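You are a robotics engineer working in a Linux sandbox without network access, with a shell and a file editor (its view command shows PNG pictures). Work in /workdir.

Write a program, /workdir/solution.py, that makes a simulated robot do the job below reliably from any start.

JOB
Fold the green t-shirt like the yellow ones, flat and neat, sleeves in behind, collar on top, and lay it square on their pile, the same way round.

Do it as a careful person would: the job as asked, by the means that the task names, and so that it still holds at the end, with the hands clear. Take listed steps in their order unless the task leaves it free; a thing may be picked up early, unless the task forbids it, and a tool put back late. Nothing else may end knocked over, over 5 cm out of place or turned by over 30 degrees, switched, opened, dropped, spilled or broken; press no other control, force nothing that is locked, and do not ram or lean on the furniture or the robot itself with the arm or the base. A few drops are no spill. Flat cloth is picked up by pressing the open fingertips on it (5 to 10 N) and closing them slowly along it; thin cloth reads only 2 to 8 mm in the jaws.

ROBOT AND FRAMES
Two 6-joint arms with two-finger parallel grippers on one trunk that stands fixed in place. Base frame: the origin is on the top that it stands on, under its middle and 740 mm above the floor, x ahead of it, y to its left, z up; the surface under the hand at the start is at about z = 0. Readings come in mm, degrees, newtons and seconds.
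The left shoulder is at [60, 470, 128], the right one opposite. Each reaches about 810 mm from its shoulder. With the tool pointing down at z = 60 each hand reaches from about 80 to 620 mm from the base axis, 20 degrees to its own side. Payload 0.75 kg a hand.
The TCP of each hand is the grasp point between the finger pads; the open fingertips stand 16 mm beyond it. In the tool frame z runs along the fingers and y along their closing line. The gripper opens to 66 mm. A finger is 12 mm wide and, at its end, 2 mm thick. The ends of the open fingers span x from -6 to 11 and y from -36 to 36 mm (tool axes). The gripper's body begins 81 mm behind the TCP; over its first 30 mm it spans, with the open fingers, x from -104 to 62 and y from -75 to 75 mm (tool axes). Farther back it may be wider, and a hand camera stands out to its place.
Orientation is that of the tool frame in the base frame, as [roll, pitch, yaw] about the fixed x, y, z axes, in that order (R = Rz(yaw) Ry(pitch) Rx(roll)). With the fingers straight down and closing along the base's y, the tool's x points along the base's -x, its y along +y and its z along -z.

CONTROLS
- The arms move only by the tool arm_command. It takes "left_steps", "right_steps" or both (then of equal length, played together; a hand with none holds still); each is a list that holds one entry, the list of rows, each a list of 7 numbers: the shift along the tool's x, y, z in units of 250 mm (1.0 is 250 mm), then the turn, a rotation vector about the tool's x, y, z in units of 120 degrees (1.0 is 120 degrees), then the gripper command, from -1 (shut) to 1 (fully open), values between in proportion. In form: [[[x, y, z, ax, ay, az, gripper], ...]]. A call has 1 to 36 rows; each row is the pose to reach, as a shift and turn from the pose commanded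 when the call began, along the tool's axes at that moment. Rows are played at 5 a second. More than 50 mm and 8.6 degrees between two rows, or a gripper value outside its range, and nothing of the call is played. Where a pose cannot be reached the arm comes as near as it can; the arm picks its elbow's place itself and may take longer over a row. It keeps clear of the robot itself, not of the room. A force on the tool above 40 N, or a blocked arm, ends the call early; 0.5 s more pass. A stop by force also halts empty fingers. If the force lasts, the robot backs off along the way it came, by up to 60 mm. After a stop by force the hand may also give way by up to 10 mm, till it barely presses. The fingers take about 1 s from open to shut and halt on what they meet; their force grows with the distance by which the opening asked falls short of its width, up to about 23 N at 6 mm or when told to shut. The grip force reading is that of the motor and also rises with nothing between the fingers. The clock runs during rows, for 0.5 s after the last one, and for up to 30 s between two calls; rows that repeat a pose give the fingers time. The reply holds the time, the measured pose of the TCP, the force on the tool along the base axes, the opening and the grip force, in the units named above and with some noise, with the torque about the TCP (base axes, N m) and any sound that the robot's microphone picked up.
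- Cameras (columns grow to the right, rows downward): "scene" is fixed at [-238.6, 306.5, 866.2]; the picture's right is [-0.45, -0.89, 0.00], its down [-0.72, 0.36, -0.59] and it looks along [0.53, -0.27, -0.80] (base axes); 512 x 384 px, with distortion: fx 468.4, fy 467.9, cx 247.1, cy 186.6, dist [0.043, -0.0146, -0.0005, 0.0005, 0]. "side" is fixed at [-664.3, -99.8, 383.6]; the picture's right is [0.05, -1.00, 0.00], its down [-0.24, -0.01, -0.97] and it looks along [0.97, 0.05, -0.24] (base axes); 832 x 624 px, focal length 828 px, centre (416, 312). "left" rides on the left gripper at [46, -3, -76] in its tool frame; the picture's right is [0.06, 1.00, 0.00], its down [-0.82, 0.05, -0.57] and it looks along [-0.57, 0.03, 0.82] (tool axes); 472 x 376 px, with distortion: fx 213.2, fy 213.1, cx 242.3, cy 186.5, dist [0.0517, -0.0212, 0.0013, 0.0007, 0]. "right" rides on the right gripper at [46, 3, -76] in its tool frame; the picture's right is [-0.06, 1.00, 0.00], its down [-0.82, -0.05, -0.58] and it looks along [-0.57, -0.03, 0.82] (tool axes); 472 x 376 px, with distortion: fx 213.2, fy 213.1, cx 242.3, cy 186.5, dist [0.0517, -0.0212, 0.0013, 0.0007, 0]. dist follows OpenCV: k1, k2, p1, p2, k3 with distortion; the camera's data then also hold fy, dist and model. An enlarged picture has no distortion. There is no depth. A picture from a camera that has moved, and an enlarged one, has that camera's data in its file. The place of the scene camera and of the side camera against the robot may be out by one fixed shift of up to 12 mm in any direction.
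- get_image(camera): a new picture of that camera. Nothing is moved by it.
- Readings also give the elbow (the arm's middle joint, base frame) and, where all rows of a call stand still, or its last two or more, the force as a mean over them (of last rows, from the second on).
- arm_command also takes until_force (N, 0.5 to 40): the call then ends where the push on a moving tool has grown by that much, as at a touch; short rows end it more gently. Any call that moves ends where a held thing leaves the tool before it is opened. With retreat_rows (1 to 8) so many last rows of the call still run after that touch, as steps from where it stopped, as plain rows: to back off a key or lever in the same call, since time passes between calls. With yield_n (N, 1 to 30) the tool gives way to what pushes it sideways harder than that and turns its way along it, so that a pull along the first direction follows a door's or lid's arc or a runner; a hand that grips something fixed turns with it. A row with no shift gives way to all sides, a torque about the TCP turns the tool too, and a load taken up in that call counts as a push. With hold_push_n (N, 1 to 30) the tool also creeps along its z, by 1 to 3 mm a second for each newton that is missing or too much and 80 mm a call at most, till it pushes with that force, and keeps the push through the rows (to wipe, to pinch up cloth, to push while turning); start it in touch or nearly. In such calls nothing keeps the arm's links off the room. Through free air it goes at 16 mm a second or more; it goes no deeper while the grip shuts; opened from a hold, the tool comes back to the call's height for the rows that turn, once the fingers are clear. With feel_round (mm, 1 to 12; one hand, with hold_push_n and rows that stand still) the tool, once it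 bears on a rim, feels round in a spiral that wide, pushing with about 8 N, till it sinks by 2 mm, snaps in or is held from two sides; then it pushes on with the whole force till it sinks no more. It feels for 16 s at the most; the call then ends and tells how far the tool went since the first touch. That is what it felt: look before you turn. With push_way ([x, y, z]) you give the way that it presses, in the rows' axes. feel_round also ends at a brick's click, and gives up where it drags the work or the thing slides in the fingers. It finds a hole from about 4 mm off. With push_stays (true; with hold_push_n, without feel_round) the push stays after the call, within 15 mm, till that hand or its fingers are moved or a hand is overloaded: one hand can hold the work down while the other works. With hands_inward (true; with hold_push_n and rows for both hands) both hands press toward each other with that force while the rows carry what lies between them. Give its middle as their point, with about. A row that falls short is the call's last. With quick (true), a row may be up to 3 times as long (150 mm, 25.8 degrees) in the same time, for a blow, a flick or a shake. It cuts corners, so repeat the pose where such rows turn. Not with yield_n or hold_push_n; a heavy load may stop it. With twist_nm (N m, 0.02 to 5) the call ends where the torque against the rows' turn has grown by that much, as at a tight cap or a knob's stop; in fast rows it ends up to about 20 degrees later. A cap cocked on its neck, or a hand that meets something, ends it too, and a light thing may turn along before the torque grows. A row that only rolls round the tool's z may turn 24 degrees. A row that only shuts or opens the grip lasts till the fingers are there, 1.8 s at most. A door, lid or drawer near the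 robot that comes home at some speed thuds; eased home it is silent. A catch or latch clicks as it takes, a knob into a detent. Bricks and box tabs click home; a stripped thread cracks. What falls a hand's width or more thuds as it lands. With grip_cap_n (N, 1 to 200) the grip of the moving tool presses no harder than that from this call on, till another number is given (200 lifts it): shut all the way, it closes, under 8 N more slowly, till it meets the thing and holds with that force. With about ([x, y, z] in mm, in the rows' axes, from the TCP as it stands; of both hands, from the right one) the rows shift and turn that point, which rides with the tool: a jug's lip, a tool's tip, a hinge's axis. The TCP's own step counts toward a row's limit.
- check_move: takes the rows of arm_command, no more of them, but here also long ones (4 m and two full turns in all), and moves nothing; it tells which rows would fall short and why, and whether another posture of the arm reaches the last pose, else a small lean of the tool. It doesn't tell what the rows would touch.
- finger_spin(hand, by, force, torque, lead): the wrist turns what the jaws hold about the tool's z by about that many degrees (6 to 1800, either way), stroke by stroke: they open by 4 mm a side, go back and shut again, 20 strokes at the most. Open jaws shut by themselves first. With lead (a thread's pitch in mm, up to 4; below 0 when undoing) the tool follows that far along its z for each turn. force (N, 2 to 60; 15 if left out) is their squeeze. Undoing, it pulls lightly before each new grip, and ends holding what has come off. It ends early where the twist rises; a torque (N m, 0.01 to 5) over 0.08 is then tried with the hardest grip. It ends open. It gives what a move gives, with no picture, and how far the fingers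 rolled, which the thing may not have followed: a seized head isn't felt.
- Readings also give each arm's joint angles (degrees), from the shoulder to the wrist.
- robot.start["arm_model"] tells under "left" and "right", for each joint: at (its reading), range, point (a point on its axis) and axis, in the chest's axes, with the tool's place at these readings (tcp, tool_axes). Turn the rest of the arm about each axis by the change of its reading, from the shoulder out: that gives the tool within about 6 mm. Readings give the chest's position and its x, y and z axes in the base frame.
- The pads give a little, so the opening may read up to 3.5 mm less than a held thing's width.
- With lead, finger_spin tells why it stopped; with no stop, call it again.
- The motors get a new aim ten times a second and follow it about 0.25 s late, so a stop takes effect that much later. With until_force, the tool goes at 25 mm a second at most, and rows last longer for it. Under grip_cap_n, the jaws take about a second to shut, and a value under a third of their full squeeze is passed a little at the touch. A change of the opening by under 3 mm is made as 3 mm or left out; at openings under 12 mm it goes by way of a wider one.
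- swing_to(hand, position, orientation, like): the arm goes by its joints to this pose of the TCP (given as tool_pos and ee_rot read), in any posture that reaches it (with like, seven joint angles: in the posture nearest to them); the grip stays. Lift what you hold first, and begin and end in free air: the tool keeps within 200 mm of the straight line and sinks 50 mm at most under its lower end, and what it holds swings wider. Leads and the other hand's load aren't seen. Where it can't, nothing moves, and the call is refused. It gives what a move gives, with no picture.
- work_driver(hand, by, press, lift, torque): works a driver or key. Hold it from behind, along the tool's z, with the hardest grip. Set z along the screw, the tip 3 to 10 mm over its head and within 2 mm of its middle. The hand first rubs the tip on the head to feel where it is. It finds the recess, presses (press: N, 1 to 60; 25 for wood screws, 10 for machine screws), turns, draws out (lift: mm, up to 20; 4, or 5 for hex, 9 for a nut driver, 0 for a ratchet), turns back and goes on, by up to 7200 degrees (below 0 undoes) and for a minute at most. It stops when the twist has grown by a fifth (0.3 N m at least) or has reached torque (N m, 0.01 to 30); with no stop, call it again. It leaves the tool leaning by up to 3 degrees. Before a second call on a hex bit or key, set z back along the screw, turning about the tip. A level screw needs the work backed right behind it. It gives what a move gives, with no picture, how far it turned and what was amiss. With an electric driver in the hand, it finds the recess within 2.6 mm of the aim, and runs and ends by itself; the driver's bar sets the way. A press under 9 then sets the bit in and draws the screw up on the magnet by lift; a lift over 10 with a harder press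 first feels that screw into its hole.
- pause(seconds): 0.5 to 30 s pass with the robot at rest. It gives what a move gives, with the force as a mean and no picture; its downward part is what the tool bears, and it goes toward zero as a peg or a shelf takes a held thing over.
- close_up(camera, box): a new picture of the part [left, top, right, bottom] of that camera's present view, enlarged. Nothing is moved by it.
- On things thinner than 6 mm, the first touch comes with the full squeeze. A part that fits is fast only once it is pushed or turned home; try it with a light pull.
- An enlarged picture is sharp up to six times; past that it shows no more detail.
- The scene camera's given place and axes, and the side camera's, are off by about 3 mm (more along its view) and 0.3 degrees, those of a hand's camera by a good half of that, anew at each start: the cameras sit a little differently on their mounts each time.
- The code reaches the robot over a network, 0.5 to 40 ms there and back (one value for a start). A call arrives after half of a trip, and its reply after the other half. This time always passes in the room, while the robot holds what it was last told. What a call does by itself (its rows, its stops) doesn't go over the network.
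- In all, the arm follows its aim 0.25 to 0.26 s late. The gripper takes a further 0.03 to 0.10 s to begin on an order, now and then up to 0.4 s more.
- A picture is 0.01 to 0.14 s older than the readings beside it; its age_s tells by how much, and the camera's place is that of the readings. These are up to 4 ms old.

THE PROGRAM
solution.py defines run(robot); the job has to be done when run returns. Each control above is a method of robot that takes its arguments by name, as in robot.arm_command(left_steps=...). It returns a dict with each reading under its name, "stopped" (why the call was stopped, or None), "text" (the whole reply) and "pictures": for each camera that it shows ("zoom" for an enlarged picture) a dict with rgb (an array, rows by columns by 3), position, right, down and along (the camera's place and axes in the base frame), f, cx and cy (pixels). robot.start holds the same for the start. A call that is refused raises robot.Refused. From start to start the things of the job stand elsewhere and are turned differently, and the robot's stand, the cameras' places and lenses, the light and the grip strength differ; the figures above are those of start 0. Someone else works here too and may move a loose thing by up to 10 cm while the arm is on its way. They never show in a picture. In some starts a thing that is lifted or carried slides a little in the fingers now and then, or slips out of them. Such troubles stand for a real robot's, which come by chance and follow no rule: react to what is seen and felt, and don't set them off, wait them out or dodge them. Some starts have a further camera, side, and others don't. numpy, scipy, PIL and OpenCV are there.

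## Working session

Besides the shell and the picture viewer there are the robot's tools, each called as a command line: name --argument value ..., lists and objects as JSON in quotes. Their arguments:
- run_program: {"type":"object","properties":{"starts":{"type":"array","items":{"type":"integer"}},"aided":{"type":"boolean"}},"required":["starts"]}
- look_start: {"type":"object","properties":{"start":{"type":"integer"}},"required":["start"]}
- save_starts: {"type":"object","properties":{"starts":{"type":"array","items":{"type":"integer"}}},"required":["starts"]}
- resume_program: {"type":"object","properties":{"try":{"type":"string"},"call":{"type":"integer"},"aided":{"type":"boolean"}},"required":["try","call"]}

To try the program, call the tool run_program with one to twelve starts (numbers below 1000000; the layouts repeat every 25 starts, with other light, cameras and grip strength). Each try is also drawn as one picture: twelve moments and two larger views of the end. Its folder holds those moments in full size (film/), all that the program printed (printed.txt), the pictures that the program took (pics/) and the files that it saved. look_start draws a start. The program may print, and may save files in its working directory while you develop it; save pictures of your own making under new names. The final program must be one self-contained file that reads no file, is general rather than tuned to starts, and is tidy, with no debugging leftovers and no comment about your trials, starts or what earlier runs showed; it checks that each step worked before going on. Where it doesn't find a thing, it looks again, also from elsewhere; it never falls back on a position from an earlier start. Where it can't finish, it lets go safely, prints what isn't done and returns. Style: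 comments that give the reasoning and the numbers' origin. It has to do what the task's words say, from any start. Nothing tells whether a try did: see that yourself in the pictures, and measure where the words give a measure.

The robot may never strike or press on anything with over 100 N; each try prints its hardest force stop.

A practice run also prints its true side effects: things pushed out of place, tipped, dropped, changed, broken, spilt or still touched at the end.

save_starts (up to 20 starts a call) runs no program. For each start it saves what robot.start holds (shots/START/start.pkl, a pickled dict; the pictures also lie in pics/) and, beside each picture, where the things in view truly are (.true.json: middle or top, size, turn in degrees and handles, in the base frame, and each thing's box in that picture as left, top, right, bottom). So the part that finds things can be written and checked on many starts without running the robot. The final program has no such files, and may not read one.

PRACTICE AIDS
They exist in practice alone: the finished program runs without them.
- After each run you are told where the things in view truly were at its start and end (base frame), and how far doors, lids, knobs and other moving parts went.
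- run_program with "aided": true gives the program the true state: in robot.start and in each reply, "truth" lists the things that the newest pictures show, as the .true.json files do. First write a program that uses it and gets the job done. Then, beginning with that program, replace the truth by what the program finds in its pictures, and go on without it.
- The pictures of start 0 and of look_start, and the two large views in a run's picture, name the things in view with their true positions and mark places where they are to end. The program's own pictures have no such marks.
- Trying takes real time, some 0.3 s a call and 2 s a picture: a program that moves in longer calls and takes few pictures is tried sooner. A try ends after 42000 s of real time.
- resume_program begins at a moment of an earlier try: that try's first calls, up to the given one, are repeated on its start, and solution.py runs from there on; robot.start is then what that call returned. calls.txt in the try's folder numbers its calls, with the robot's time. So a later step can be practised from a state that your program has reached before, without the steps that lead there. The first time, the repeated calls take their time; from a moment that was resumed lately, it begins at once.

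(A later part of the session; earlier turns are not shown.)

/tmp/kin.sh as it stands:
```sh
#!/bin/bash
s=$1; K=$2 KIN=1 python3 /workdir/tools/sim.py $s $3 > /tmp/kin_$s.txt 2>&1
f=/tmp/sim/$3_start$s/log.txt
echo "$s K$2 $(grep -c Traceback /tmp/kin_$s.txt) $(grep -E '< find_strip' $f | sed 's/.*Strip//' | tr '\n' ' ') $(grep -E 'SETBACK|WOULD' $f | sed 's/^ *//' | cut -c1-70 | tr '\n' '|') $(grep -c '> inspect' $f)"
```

```bash
cd /workdir; time (printf '0 0\n1 1\n2 2\n3 3\n4 4\n15 5\n16 6\n17 7\n19 8\n22 9\n13 10\n9 11\n' | OMP_NUM_THREADS=1 OPENBLAS_NUM_THREADS=1 xargs -P2 -L1 sh -c '/tmp/kin.sh $0 $1 0'); for s in 0 1 3 4 16 17; do grep -E "> nip" /tmp/sim/0_start$s/log.txt | tail -1 | cut -c1-150;  grep POSES /tmp/sim/0_start$s/log.txt | tail -2 | head -1 | cut -c1-120; done
```

```text
0 K0 0 ([ 88. 188.],-40.0,L429 W178 stray9) ([170. 126.],-41.8,L315 W178 stray8) ([121. 159.],-38.7,L209 W175 stray9)   1
1 K1 0 ([171. 132.],-46.0,L432 W178 stray8) ([248.  57.],-47.2,L311 W178 stray7) ([203.  96.],-45.0,L204 W175 stray13)   1
2 K2 0 ([106. 252.],-50.1,L426 W180 stray7) ([174. 172.],-50.5,L302 W176 stray15) ([134. 221.],-50.6,L205 W174 stray11)   1
3 K3 0 ([218. 248.],-75.1,L429 W176 stray5) ([244. 150.],-75.2,L314 W175 stray6) ([231. 207.],-75.4,L206 W179 stray7)   1
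4 K4 0 ([ 94. 243.],-50.1,L433 W179 stray7) ([167. 158.],-50.4,L309 W175 stray12) ([125. 207.],-50.3,L205 W175 stray9)  WOULD FAIL the halves do not lie on each other| 1
15 K5 0 ([173. 127.],-45.7,L426 W179 stray9) ([247.  57.],-47.0,L312 W178 stray16) ([203.  99.],-46.0,L225 W174 stray11)   1
16 K6 0 ([106. 244.],-49.9,L426 W178 stray7) ([169. 172.],-50.6,L318 W175 stray10) ([130. 213.],-48.1,L206 W174 stray10)  WOULD FAIL the halves do not lie on each other| 1
17 K7 0 ([171. 174.],-55.3,L430 W178 stray6) ([232.  91.],-56.3,L314 W176 stray9) ([194. 136.],-53.4,L207 W174 stray12)   1
19 K8 0 ([ 93. 261.],-50.1,L420 W179 stray4) ([162. 182.],-50.2,L299 W181 stray4) ([117. 229.],-48.4,L211 W179 stray9)   1
22 K9 0 ([ 96. 272.],-50.3,L432 W178 stray7) ([168. 189.],-50.8,L297 W176 stray11) ([124. 236.],-49.1,L208 W175 stray10)   1
13 K10 0 ([109. 244.],-45.6,L420 W180 stray9)   1
9 K11 0 ([114. 228.],-44.8,L423 W180 stray11)   1
      > nip ({left:P([292. 110.   0.],y-39,l[-13. -16.]),right:P([202.  -3.   0.],y141,l[13. 16.])},5.0,28.0) t=190 real=58
    POSES {left:P([ 167. -122.   55.],y-0,l[ -5. -14.]),right:P([ 167. -274.   55.],y180,l[0. 0.])} TIPS [ 167. -122.   
      > nip ({left:P([371.  40.   0.],y-45,l[-25. -25.]),right:P([260. -72.   0.],y135,l[16. 17.])},5.0,28.0) t=192 real=59
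    POSES {left:P([ 142. -139.   55.],y27,l[  2. -15.]),right:P([ 216. -287.   55.],y190,l[0. 0.])} TIPS [ 142. -139.   
      > nip ({left:P([339.  68.   0.],y-77,l[-19.  -5.]),right:P([198.  34.   0.],y103,l[19.  5.])},5.0,28.0) t=186 real=62
    POSES {left:P([ 133. -178.   55.],y-13,l[-12. -28.]),right:P([  99. -327.   55.],y167,l[ -4. -14.])} TIPS [ 133. -17
      > nip ({left:P([290. 134.   0.],y-51,l[-27. -22.]),right:P([164.  31.   0.],y129,l[18. 15.])},5.0,28.0) t=202 real=60
    POSES {left:P([ 80. -97.  55.],y22,l[-13.  -8.]),right:P([ 143. -256.   55.],y202,l[0. 0.])} TIPS [ 80. -97.  55.] [
      > nip ({left:P([288. 138.   0.],y-48,l[-28.   2.]),right:P([182.  43.   0.],y132,l[15. 13.])},5.0,28.0) t=189 real=59
    POSES {left:P([ 213. -186.   55.],y-19,l[ -9. -29.]),right:P([ 164. -329.   55.],y161,l[0. 0.])} TIPS [ 213. -186.  
      > nip ({left:P([353.  53.   0.],y-53,l[-28. -21.]),right:P([227. -42.   0.],y127,l[19. 14.])},5.0,28.0) t=188 real=59
    POSES {left:P([126. -93.  55.],y17,l[ -6. -14.]),right:P([ 175. -251.   55.],y197,l[0. 0.])} TIPS [126. -93.  55.] [
real	6m24.275s
user	11m45.184s
sys	0m15.870s
```

```bash
cd /workdir; mkdir -p old/016 && cp -r src dev solution.py old/016/
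```

```text
(no output)
```

run_program --starts '[600,601,602,603,604,615,616,617,619,622,613,609]' --aided true

```text
start 600: the program ran to its end; ended at 292 s after 242 calls; force stops 0; side effects: school tee is still touched; picture: runs/016_start600/film.png
truly, at the start (base frame, mm): green t-shirt middle [41.0, 243.0, 22.0], its own corners (two of the hem, then the upper outer ends) [[71.0, 196.0, 3.0], [35.0, 246.0, 2.0], [98.0, 284.0, 1.0], [-67.0, 184.0, 2.0]], the middle of its top edge [0.0, 284.0, 2.0], 22% lying open; shallow washing basket middle [400.0, 520.0, 35.0], turned -90.0 degrees; folded yellow t-shirt middle [108.0, -197.0, 31.0], turned -91.0 degrees; folded yellow t-shirt middle [106.0, -195.0, 10.0], turned -94.0 degrees
truly, at the end (base frame, mm): green t-shirt middle [481.0, 54.0, 10.0], its own corners (two of the hem, then the upper outer ends) [[357.0, 260.0, 10.0], [478.0, 120.0, 31.0], [513.0, -208.0, 10.0], [529.0, 257.0, 5.0]], the middle of its top edge [436.0, 17.0, 15.0], 40% lying open; shallow washing basket middle [400.0, 520.0, 35.0], turned -90.0 degrees; folded yellow t-shirt middle [108.0, -197.0, 31.0], turned -91.0 degrees; folded yellow t-shirt middle [106.0, -195.0, 10.0], turned -94.0 degrees

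start 601: the program ran to its end; ended at 311 s after 261 calls; force stops 0; side effects: school tee is still touched; picture: runs/016_start601/film.png
truly, at the start (base frame, mm): green t-shirt middle [191.0, 145.0, 22.0], its own corners (two of the hem, then the upper outer ends) [[216.0, 95.0, 3.0], [185.0, 149.0, 2.0], [252.0, 180.0, 1.0], [78.0, 97.0, 2.0]], the middle of its top edge [155.0, 190.0, 2.0], 22% lying open; shallow washing basket middle [500.0, 470.0, 35.0], turned -90.0 degrees; folded yellow t-shirt middle [128.0, -239.0, 31.0], turned -63.0 degrees; folded yellow t-shirt middle [125.0, -240.0, 10.0], turned -65.0 degrees
truly, at the end (base frame, mm): green t-shirt middle [95.0, -206.0, 47.0], its own corners (two of the hem, then the upper outer ends) [[69.0, -39.0, 10.0], [196.0, -109.0, 36.0], [128.0, -312.0, 48.0], [21.0, -166.0, 21.0]], the middle of its top edge [201.0, -205.0, 43.0], 34% lying open; folded yellow t-shirt middle [128.0, -239.0, 31.0], turned -63.0 degrees; folded yellow t-shirt middle [125.0, -240.0, 10.0], turned -65.0 degrees

start 602: the program ran to its end; ended at 302 s after 247 calls; force stops 0; side effects: school tee is still touched; picture: runs/016_start602/film.png
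truly, at the start (base frame, mm): green t-shirt middle [202.0, 30.0, 22.0], its own corners (two of the hem, then the upper outer ends) [[226.0, -20.0, 3.0], [196.0, 34.0, 2.0], [264.0, 63.0, 1.0], [88.0, -16.0, 2.0]], the middle of its top edge [167.0, 75.0, 2.0], 22% lying open; folded yellow t-shirt middle [184.0, -238.0, 31.0], turned -99.0 degrees; folded yellow t-shirt middle [182.0, -240.0, 10.0], turned -102.0 degrees; shallow washing basket middle [500.0, 370.0, 35.0], turned -90.0 degrees
truly, at the end (base frame, mm): green t-shirt middle [118.0, 230.0, 86.0], its own corners (two of the hem, then the upper outer ends) [[214.0, 203.0, 9.0], [104.0, 86.0, 9.0], [153.0, 257.0, 115.0], [223.0, 281.0, 65.0]], the middle of its top edge [121.0, 233.0, 151.0], 20% lying open; shallow washing basket middle [500.0, 370.0, 35.0], turned -90.0 degrees

start 603: the program ran to its end; ended at 288 s after 229 calls; force stops 0; side effects: school tee is still touched; picture: runs/016_start603/film.png
truly, at the start (base frame, mm): green t-shirt middle [2.0, 219.0, 22.0], its own corners (two of the hem, then the upper outer ends) [[33.0, 173.0, 3.0], [-5.0, 222.0, 2.0], [58.0, 262.0, 1.0], [-105.0, 157.0, 2.0]], the middle of its top edge [-40.0, 259.0, 2.0], 22% lying open; shallow washing basket middle [400.0, 520.0, 35.0], turned -90.0 degrees; folded yellow t-shirt middle [60.0, -239.0, 31.0], turned -103.0 degrees
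truly, at the end (base frame, mm): green t-shirt middle [88.0, 286.0, 274.0], its own corners (two of the hem, then the upper outer ends) [[161.0, 410.0, 57.0], [-11.0, 208.0, 60.0], [-46.0, 135.0, 335.0], [225.0, 370.0, 323.0]], the middle of its top edge [114.0, 250.0, 412.0], 18% lying open

start 604: the program ran to its end; ended at 265 s after 236 calls; force stops 0; side effects: school tee is still touched; picture: runs/016_start604/film.png
truly, at the start (base frame, mm): green t-shirt middle [171.0, 125.0, 22.0], its own corners (two of the hem, then the upper outer ends) [[184.0, 71.0, 3.0], [166.0, 130.0, 2.0], [238.0, 145.0, 1.0], [50.0, 104.0, 2.0]], the middle of its top edge [146.0, 176.0, 2.0], 22% lying open; shallow washing basket middle [450.0, 420.0, 35.0], turned -90.0 degrees
truly, at the end (base frame, mm): green t-shirt middle [150.0, 161.0, 14.0], its own corners (two of the hem, then the upper outer ends) [[268.0, 214.0, 2.0], [83.0, 66.0, 7.0], [198.0, 161.0, 14.0], [150.0, 93.0, 1.0]], the middle of its top edge [238.0, 81.0, 2.0], 31% lying open; shallow washing basket middle [450.0, 420.0, 35.0], turned -90.0 degrees; folded yellow t-shirt middle [56.0, -194.0, 10.0], turned -71.0 degrees; folded yellow t-shirt middle [58.0, -198.0, 31.0], turned -68.0 degrees

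start 615: the program ran to its end; ended at 295 s after 250 calls; force stops 0; side effects: none; picture: runs/016_start615/film.png
truly, at the start (base frame, mm): green t-shirt middle [143.0, 202.0, 22.0], its own corners (two of the hem, then the upper outer ends) [[184.0, 165.0, 3.0], [136.0, 203.0, 2.0], [186.0, 257.0, 1.0], [55.0, 115.0, 2.0]], the middle of its top edge [92.0, 229.0, 2.0], 21% lying open; shallow washing basket middle [500.0, 470.0, 35.0], turned -90.0 degrees; folded yellow t-shirt middle [101.0, -222.0, 31.0], turned -91.0 degrees; folded yellow t-shirt middle [99.0, -220.0, 10.0], turned -94.0 degrees
truly, at the end (base frame, mm): green t-shirt middle [93.0, -167.0, 46.0], its own corners (two of the hem, then the upper outer ends) [[53.0, -80.0, 14.0], [189.0, -94.0, 8.0], [72.0, -215.0, 50.0], [87.0, -114.0, 36.0]], the middle of its top edge [194.0, -215.0, 43.0], 31% lying open; shallow washing basket middle [500.0, 470.0, 35.0], turned -90.0 degrees; folded yellow t-shirt middle [101.0, -222.0, 31.0], turned -91.0 degrees; folded yellow t-shirt middle [99.0, -220.0, 10.0], turned -94.0 degrees

start 616: the program ran to its end; ended at 297 s after 241 calls; force stops 0; side effects: school tee is still touched; picture: runs/016_start616/film.png
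truly, at the start (base frame, mm): green t-shirt middle [200.0, 2.0, 22.0], its own corners (two of the hem, then the upper outer ends) [[218.0, -50.0, 3.0], [195.0, 7.0, 2.0], [266.0, 28.0, 1.0], [81.0, -28.0, 2.0]], the middle of its top edge [171.0, 52.0, 2.0], 22% lying open; folded yellow t-shirt middle [134.0, -237.0, 31.0], turned -109.0 degrees; folded yellow t-shirt middle [132.0, -231.0, 10.0], turned -111.0 degrees; shallow washing basket middle [500.0, 370.0, 35.0], turned -90.0 degrees
truly, at the end (base frame, mm): green t-shirt middle [427.0, -81.0, 6.0], its own corners (two of the hem, then the upper outer ends) [[184.0, -148.0, 3.0], [303.0, 138.0, 19.0], [612.0, 120.0, 25.0], [399.0, -325.0, 19.0]], the middle of its top edge [458.0, -94.0, 14.0], 77% lying open; shallow washing basket middle [500.0, 370.0, 35.0], turned -90.0 degrees; folded yellow t-shirt middle [100.0, -254.0, 10.0], turned -114.0 degrees; folded yellow t-shirt middle [107.0, -223.0, 31.0], turned -121.0 degrees

start 617: the program ran to its end; ended at 267 s after 225 calls; force stops 0; side effects: school tee is still touched; picture: runs/016_start617/film.png
truly, at the start (base frame, mm): green t-shirt middle [164.0, 207.0, 22.0], its own corners (two of the hem, then the upper outer ends) [[193.0, 160.0, 3.0], [158.0, 210.0, 2.0], [222.0, 247.0, 1.0], [55.0, 150.0, 2.0]], the middle of its top edge [124.0, 248.0, 2.0], 22% lying open; shallow washing basket middle [450.0, 520.0, 35.0], turned -90.0 degrees; folded yellow t-shirt middle [94.0, -188.0, 31.0], turned -73.0 degrees
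truly, at the end (base frame, mm): green t-shirt middle [201.0, 87.0, 14.0], its own corners (two of the hem, then the upper outer ends) [[309.0, 50.0, 4.0], [186.0, -25.0, 10.0], [253.0, 104.0, 18.0], [206.0, 34.0, 5.0]], the middle of its top edge [281.0, 18.0, 2.0], 27% lying open; folded yellow t-shirt middle [92.0, -181.0, 10.0], turned -76.0 degrees; folded yellow t-shirt middle [94.0, -188.0, 31.0], turned -73.0 degrees; shallow washing basket middle [450.0, 520.0, 35.0], turned -90.0 degrees

start 619: the program ran to its end; ended at 261 s after 225 calls; force stops 0; side effects: school tee is still touched; picture: runs/016_start619/film.png
truly, at the start (base frame, mm): green t-shirt middle [215.0, 237.0, 22.0], its own corners (two of the hem, then the upper outer ends) [[239.0, 187.0, 3.0], [209.0, 241.0, 2.0], [277.0, 271.0, 1.0], [101.0, 191.0, 2.0]], the middle of its top edge [179.0, 282.0, 2.0], 22% lying open; folded yellow t-shirt middle [217.0, -245.0, 31.0], turned -87.0 degrees; folded yellow t-shirt middle [217.0, -241.0, 10.0], turned -90.0 degrees
truly, at the end (base frame, mm): green t-shirt middle [132.0, 200.0, 15.0], its own corners (two of the hem, then the upper outer ends) [[186.0, 210.0, 6.0], [58.0, 155.0, 1.0], [219.0, 201.0, 6.0], [102.0, 115.0, 1.0]], the middle of its top edge [236.0, 110.0, 2.0], 29% lying open; shallow washing basket middle [500.0, 520.0, 35.0], turned -90.0 degrees; folded yellow t-shirt middle [217.0, -241.0, 10.0], turned -90.0 degrees; folded yellow t-shirt middle [217.0, -245.0, 31.0], turned -87.0 degrees

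start 622: the program ran to its end; ended at 314 s after 252 calls; force stops 0; side effects: school tee is still touched; picture: runs/016_start622/film.png
truly, at the start (base frame, mm): green t-shirt middle [197.0, 183.0, 22.0], its own corners (two of the hem, then the upper outer ends) [[212.0, 129.0, 3.0], [192.0, 188.0, 2.0], [264.0, 204.0, 1.0], [77.0, 159.0, 2.0]], the middle of its top edge [171.0, 234.0, 2.0], 22% lying open; folded yellow t-shirt middle [204.0, -217.0, 31.0], turned -66.0 degrees; folded yellow t-shirt middle [201.0, -216.0, 10.0], turned -68.0 degrees; shallow washing basket middle [500.0, 470.0, 35.0], turned -90.0 degrees
truly, at the end (base frame, mm): green t-shirt middle [190.0, 96.0, 34.0], its own corners (two of the hem, then the upper outer ends) [[207.0, 95.0, 1.0], [176.0, 139.0, 2.0], [211.0, 65.0, 1.0], [259.0, 66.0, 11.0]], the middle of its top edge [232.0, 24.0, 22.0], 17% lying open; folded yellow t-shirt middle [203.0, -217.0, 31.0], turned -65.0 degrees; folded yellow t-shirt middle [200.0, -217.0, 10.0], turned -68.0 degrees
Setback: the right hand has lost the cloth

start 613: the program ran to its end; ended at 276 s after 231 calls; force stops 0; side effects: school tee is still touched; picture: runs/016_start613/film.png
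truly, at the start (base frame, mm): green t-shirt middle [221.0, 47.0, 22.0], its own corners (two of the hem, then the upper outer ends) [[238.0, -6.0, 3.0], [216.0, 52.0, 2.0], [287.0, 71.0, 1.0], [102.0, 19.0, 2.0]], the middle of its top edge [193.0, 97.0, 2.0], 22% lying open; folded yellow t-shirt middle [196.0, -228.0, 31.0], turned -75.0 degrees; folded yellow t-shirt middle [195.0, -219.0, 10.0], turned -77.0 degrees; shallow washing basket middle [500.0, 370.0, 35.0], turned -90.0 degrees
truly, at the end (base frame, mm): green t-shirt middle [329.0, 101.0, 8.0], its own corners (two of the hem, then the upper outer ends) [[246.0, 97.0, 2.0], [296.0, 363.0, 34.0], [90.0, 99.0, 8.0], [552.0, -75.0, 19.0]], the middle of its top edge [293.0, -64.0, 2.0], 70% lying open; shallow washing basket middle [501.0, 370.0, 35.0], turned -90.0 degrees; folded yellow t-shirt middle [196.0, -228.0, 31.0], turned -75.0 degrees; folded yellow t-shirt middle [195.0, -219.0, 10.0], turned -77.0 degrees
Setback: a corner of the shirt is not where it should be

start 609: the program ran to its end; ended at 233 s after 197 calls; force stops 0; side effects: none; picture: runs/016_start609/film.png
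truly, at the start (base frame, mm): green t-shirt middle [164.0, 206.0, 22.0], its own corners (two of the hem, then the upper outer ends) [[165.0, 150.0, 3.0], [160.0, 212.0, 2.0], [234.0, 211.0, 1.0], [41.0, 211.0, 2.0]], the middle of its top edge [150.0, 262.0, 2.0], 22% lying open; shallow washing basket middle [450.0, 520.0, 35.0], turned -90.0 degrees; folded yellow t-shirt middle [166.0, -239.0, 31.0], turned -94.0 degrees; folded yellow t-shirt middle [164.0, -239.0, 10.0], turned -97.0 degrees
truly, at the end (base frame, mm): green t-shirt middle [167.0, -224.0, 59.0], its own corners (two of the hem, then the upper outer ends) [[241.0, -201.0, 43.0], [232.0, -250.0, 46.0], [236.0, -211.0, 57.0], [242.0, -229.0, 50.0]], the middle of its top edge [285.0, -237.0, 45.0], 29% lying open; folded yellow t-shirt middle [166.0, -239.0, 31.0], turned -94.0 degrees; folded yellow t-shirt middle [164.0, -239.0, 10.0], turned -97.0 degrees; shallow washing basket middle [450.0, 520.0, 35.0], turned -90.0 degrees
```

```bash
cd /workdir; for d in runs/016_start*; do echo "== ${d##*start} $(grep VARIANT $d/log.txt)"; grep -E "^ {0,4}> (take_corner|swap|lay_|fold_|tuck|stack|inspect)|SETBACK|WOULD|< find_strip|< find_collar|TIME UP|^END" $d/log.txt | sed -E 's/^ *//; s/\(.*\) t=/ t=/; s/< find_strip Strip\(\[[^]]*\],/S(/; s/> //' | cut -c1-48 | tr '\n' '|'; echo; done; python3 tools/stages.py 016
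```

```text
== 600 VARIANT 0 lift 60.0 stack 0.0 22.0 66.0 20.0 half 0
take_corner  t=46 real=256|lay_doubled  t=110 real=3051|take_corner  t=126 real=3545|lay_doubled  t=160 real=4631|take_corner  t=175 real=5073|lay_doubled  t=234 real=6575|lay_by_sleeves  t=250 real=6890|lay_doubled  t=262 real=7034|take_corner  t=278 real=7417|TIME UP|END 291.9 7518.0682027339935 {'name': 'green t-s|
== 601 VARIANT 1 lift 95.0 stack 0.0 19.0 66.0 35.0 half 0
take_corner  t=46 real=268|lay_doubled  t=82 real=1683|lay_by_sleeves  t=99 real=2188|lay_doubled  t=110 real=2536|lay_by_hem  t=125 real=3190|lay_flat  t=136 real=3425|lay_by_shoulders  t=154 real=4049|lay_flat  t=166 real=4341|< find_collar -18|fold_sides  t=186 real=4830|S(-45.4,L435 W178 stray4)|WOULD FAIL the collar is not in the middle|fold_in_half  t=225 real=5582|tuck_hem  t=225 real=5582|S(-41.9,L316 W177 stray14)|S(-38.2,L190 W190 stray12)|WOULD FAIL the halves do not lie on each other|stack  t=282 real=6771|inspect  t=311 real=7518|TIME UP|END 311.0 7529.174734115601 {'name': 'green t-sh|
== 602 VARIANT 2 lift 60.0 stack 90.0 24.0 46.0 0.0 half 0
take_corner  t=44 real=252|lay_doubled  t=103 real=2677|lay_by_sleeves  t=118 real=3233|lay_doubled  t=131 real=3488|lay_by_hem  t=149 real=4089|lay_flat  t=164 real=4517|< find_collar -18|fold_sides  t=182 real=5001|S(-49.0,L437 W169 stray5)|< find_collar -10|fold_in_half  t=220 real=5857|tuck_hem  t=220 real=5857|S(-46.9,L309 W172 stray22)|S(-48.2,L236 W176 stray24)|WOULD FAIL the halves do not lie on each other|stack  t=277 real=6974|TIME UP|END 301.8 7680.482094049454 {'name': 'green t-sh|
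== 603 VARIANT 3 lift 95.0 stack 0.0 22.0 66.0 20.0 half 0
take_corner  t=46 real=271|lay_doubled  t=81 real=1679|lay_by_sleeves  t=96 real=2212|lay_doubled  t=109 real=2481|lay_by_hem  t=127 real=3164|lay_flat  t=138 real=3467|lay_by_shoulders  t=157 real=4141|lay_flat  t=167 real=4431|take_corner  t=185 real=4959|lay_doubled  t=220 real=6017|lay_by_hem  t=238 real=6468|lay_flat  t=250 real=6635|lay_by_shoulders  t=270 real=7029|lay_flat  t=281 real=7202|TIME UP|END 287.4 7544.306499004364 {'name': 'green t-sh|
== 604 VARIANT 4 lift 60.0 stack 0.0 19.0 66.0 35.0 half 0
take_corner  t=45 real=256|lay_doubled  t=130 real=3853|lay_by_hem  t=145 real=4394|lay_flat  t=173 real=5291|< find_collar -12|fold_sides  t=191 real=5829|S(-48.4,L433 W186 stray10)|< find_collar -18|fold_in_half  t=222 real=6463|tuck_hem  t=222 real=6463|S(-47.0,L317 W183 stray42)|TIME UP|END 264.7 7581.804175376892 {'name': 'green t-sh|
== 609 VARIANT 11 lift 95.0 stack 0.0 22.0 66.0 20.0 half 81.0
take_corner  t=45 real=258|lay_doubled  t=85 real=1534|lay_by_sleeves  t=102 real=2000|lay_doubled  t=113 real=2261|lay_by_hem  t=128 real=2898|lay_flat  t=138 real=3127|< find_collar 2|fold_sides  t=157 real=3709|S(-45.1,L433 W158 stray8)|< find_collar -18|stack  t=191 real=4901|inspect  t=221 real=5729|END 233.1 5781.0757348537445 {'name': 'green t-s|
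== 613 VARIANT 10 lift 60.0 stack 0.0 22.0 66.0 20.0 half 81.0
take_corner  t=45 real=285|lay_doubled  t=80 real=1715|take_corner  t=96 real=2303|lay_doubled  t=131 real=3631|lay_by_sleeves  t=147 real=4362|lay_doubled  t=158 real=4635|take_corner  t=174 real=5203|lay_doubled  t=209 real=6138|lay_by_sleeves  t=227 real=6475|SETBACK a corner of the shirt is not where it sh|take_corner  t=232 real=6500|lay_doubled  t=267 real=7233|TIME UP|END 275.6 7675.206428289413 {'name': 'green t-sh|
== 615 VARIANT 5 lift 95.0 stack 90.0 24.0 46.0 0.0 half 0
take_corner  t=46 real=257|lay_doubled  t=80 real=1562|lay_by_sleeves  t=97 real=2041|lay_doubled  t=110 real=2351|lay_by_hem  t=128 real=2954|lay_flat  t=139 real=3166|< find_collar -20|fold_sides  t=157 real=3735|S(-44.1,L440 W169 stray7)|WOULD FAIL the collar is not in the middle|fold_in_half  t=196 real=4654|tuck_hem  t=196 real=4654|S(-46.9,L324 W167 stray9)|S(-43.7,L213 W179 stray3)|stack  t=251 real=5973|inspect  t=282 real=6901|END 295.0 6962.852790355682 {'name': 'green t-sh|
== 616 VARIANT 6 lift 60.0 stack 0.0 22.0 66.0 20.0 half 0
take_corner  t=46 real=267|lay_doubled  t=83 real=1609|take_corner  t=99 real=2091|lay_doubled  t=133 real=3201|take_corner  t=149 real=3714|lay_doubled  t=186 real=4779|take_corner  t=202 real=5245|lay_doubled  t=237 real=6187|take_corner  t=253 real=6552|lay_doubled  t=287 real=7177|TIME UP|END 296.5 7557.415835142136 {'name': 'green t-sh|
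== 617 VARIANT 7 lift 95.0 stack 0.0 19.0 66.0 35.0 half 0
take_corner  t=45 real=270|lay_doubled  t=106 real=3189|lay_by_sleeves  t=122 real=3782|lay_doubled  t=135 real=4134|lay_by_hem  t=153 real=4743|lay_flat  t=164 real=4960|< find_collar -16|fold_sides  t=182 real=5504|S(-49.6,L447 W183 stray9)|WOULD FAIL the collar is not in the middle|fold_in_half  t=223 real=6331|tuck_hem  t=223 real=6331|S(-47.0,L327 W181 stray15)|TIME UP|END 266.6 7684.892205953598 {'name': 'green t-sh|
== 619 VARIANT 8 lift 60.0 stack 90.0 24.0 46.0 0.0 half 0
take_corner  t=46 real=258|lay_doubled  t=107 real=2780|lay_by_sleeves  t=126 real=3391|lay_doubled  t=136 real=3613|lay_by_hem  t=152 real=4238|lay_flat  t=162 real=4488|< find_collar -18|fold_sides  t=180 real=5180|S(-51.1,L439 W166 stray10)|WOULD FAIL the sides did not fold in straight|< find_collar 6|fold_in_half  t=214 real=6456|tuck_hem  t=214 real=6456|S(-46.4,L319 W164 stray24)|TIME UP|END 260.4 7585.285289049149 {'name': 'green t-sh|
== 622 VARIANT 9 lift 95.0 stack 0.0 22.0 66.0 20.0 half 0
take_corner  t=46 real=251|lay_doubled  t=114 real=2961|lay_by_hem  t=130 real=3512|lay_flat  t=141 real=3766|< find_collar -2|fold_sides  t=159 real=4341|S(-39.1,L443 W175 stray12)|WOULD FAIL the collar is not in the middle|fold_in_half  t=198 real=5032|tuck_hem  t=198 real=5032|S(-38.5,L322 W184 stray5)|S(-28.9,L195 W196 stray11)|stack  t=260 real=6385|SETBACK the right hand has lost the cloth|TIME UP|END 313.6 7658.83852481842 {'name': 'green t-shi|Traceback (most recent call last):
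  File "/workdir/tools/stages.py", line 25, in <module>
    o=pickle.load(open(f,'rb'))['out']; b,px,_=framed(f,Lie(*o[1:3]),(-40,460),(-190,190),10,1.1)
                                                             ~^^^^^
TypeError: 'NoneType' object is not subscriptable
```

```bash
cd /workdir; sed -i "s/        o=pickle.load(open(f,'rb'))\['out'\]; b,px/        o=pickle.load(open(f,'rb'))['out']\n        if o is None: continue\n        b,px/" tools/stages.py; python3 tools/stages.py 016
```

```text
8
```

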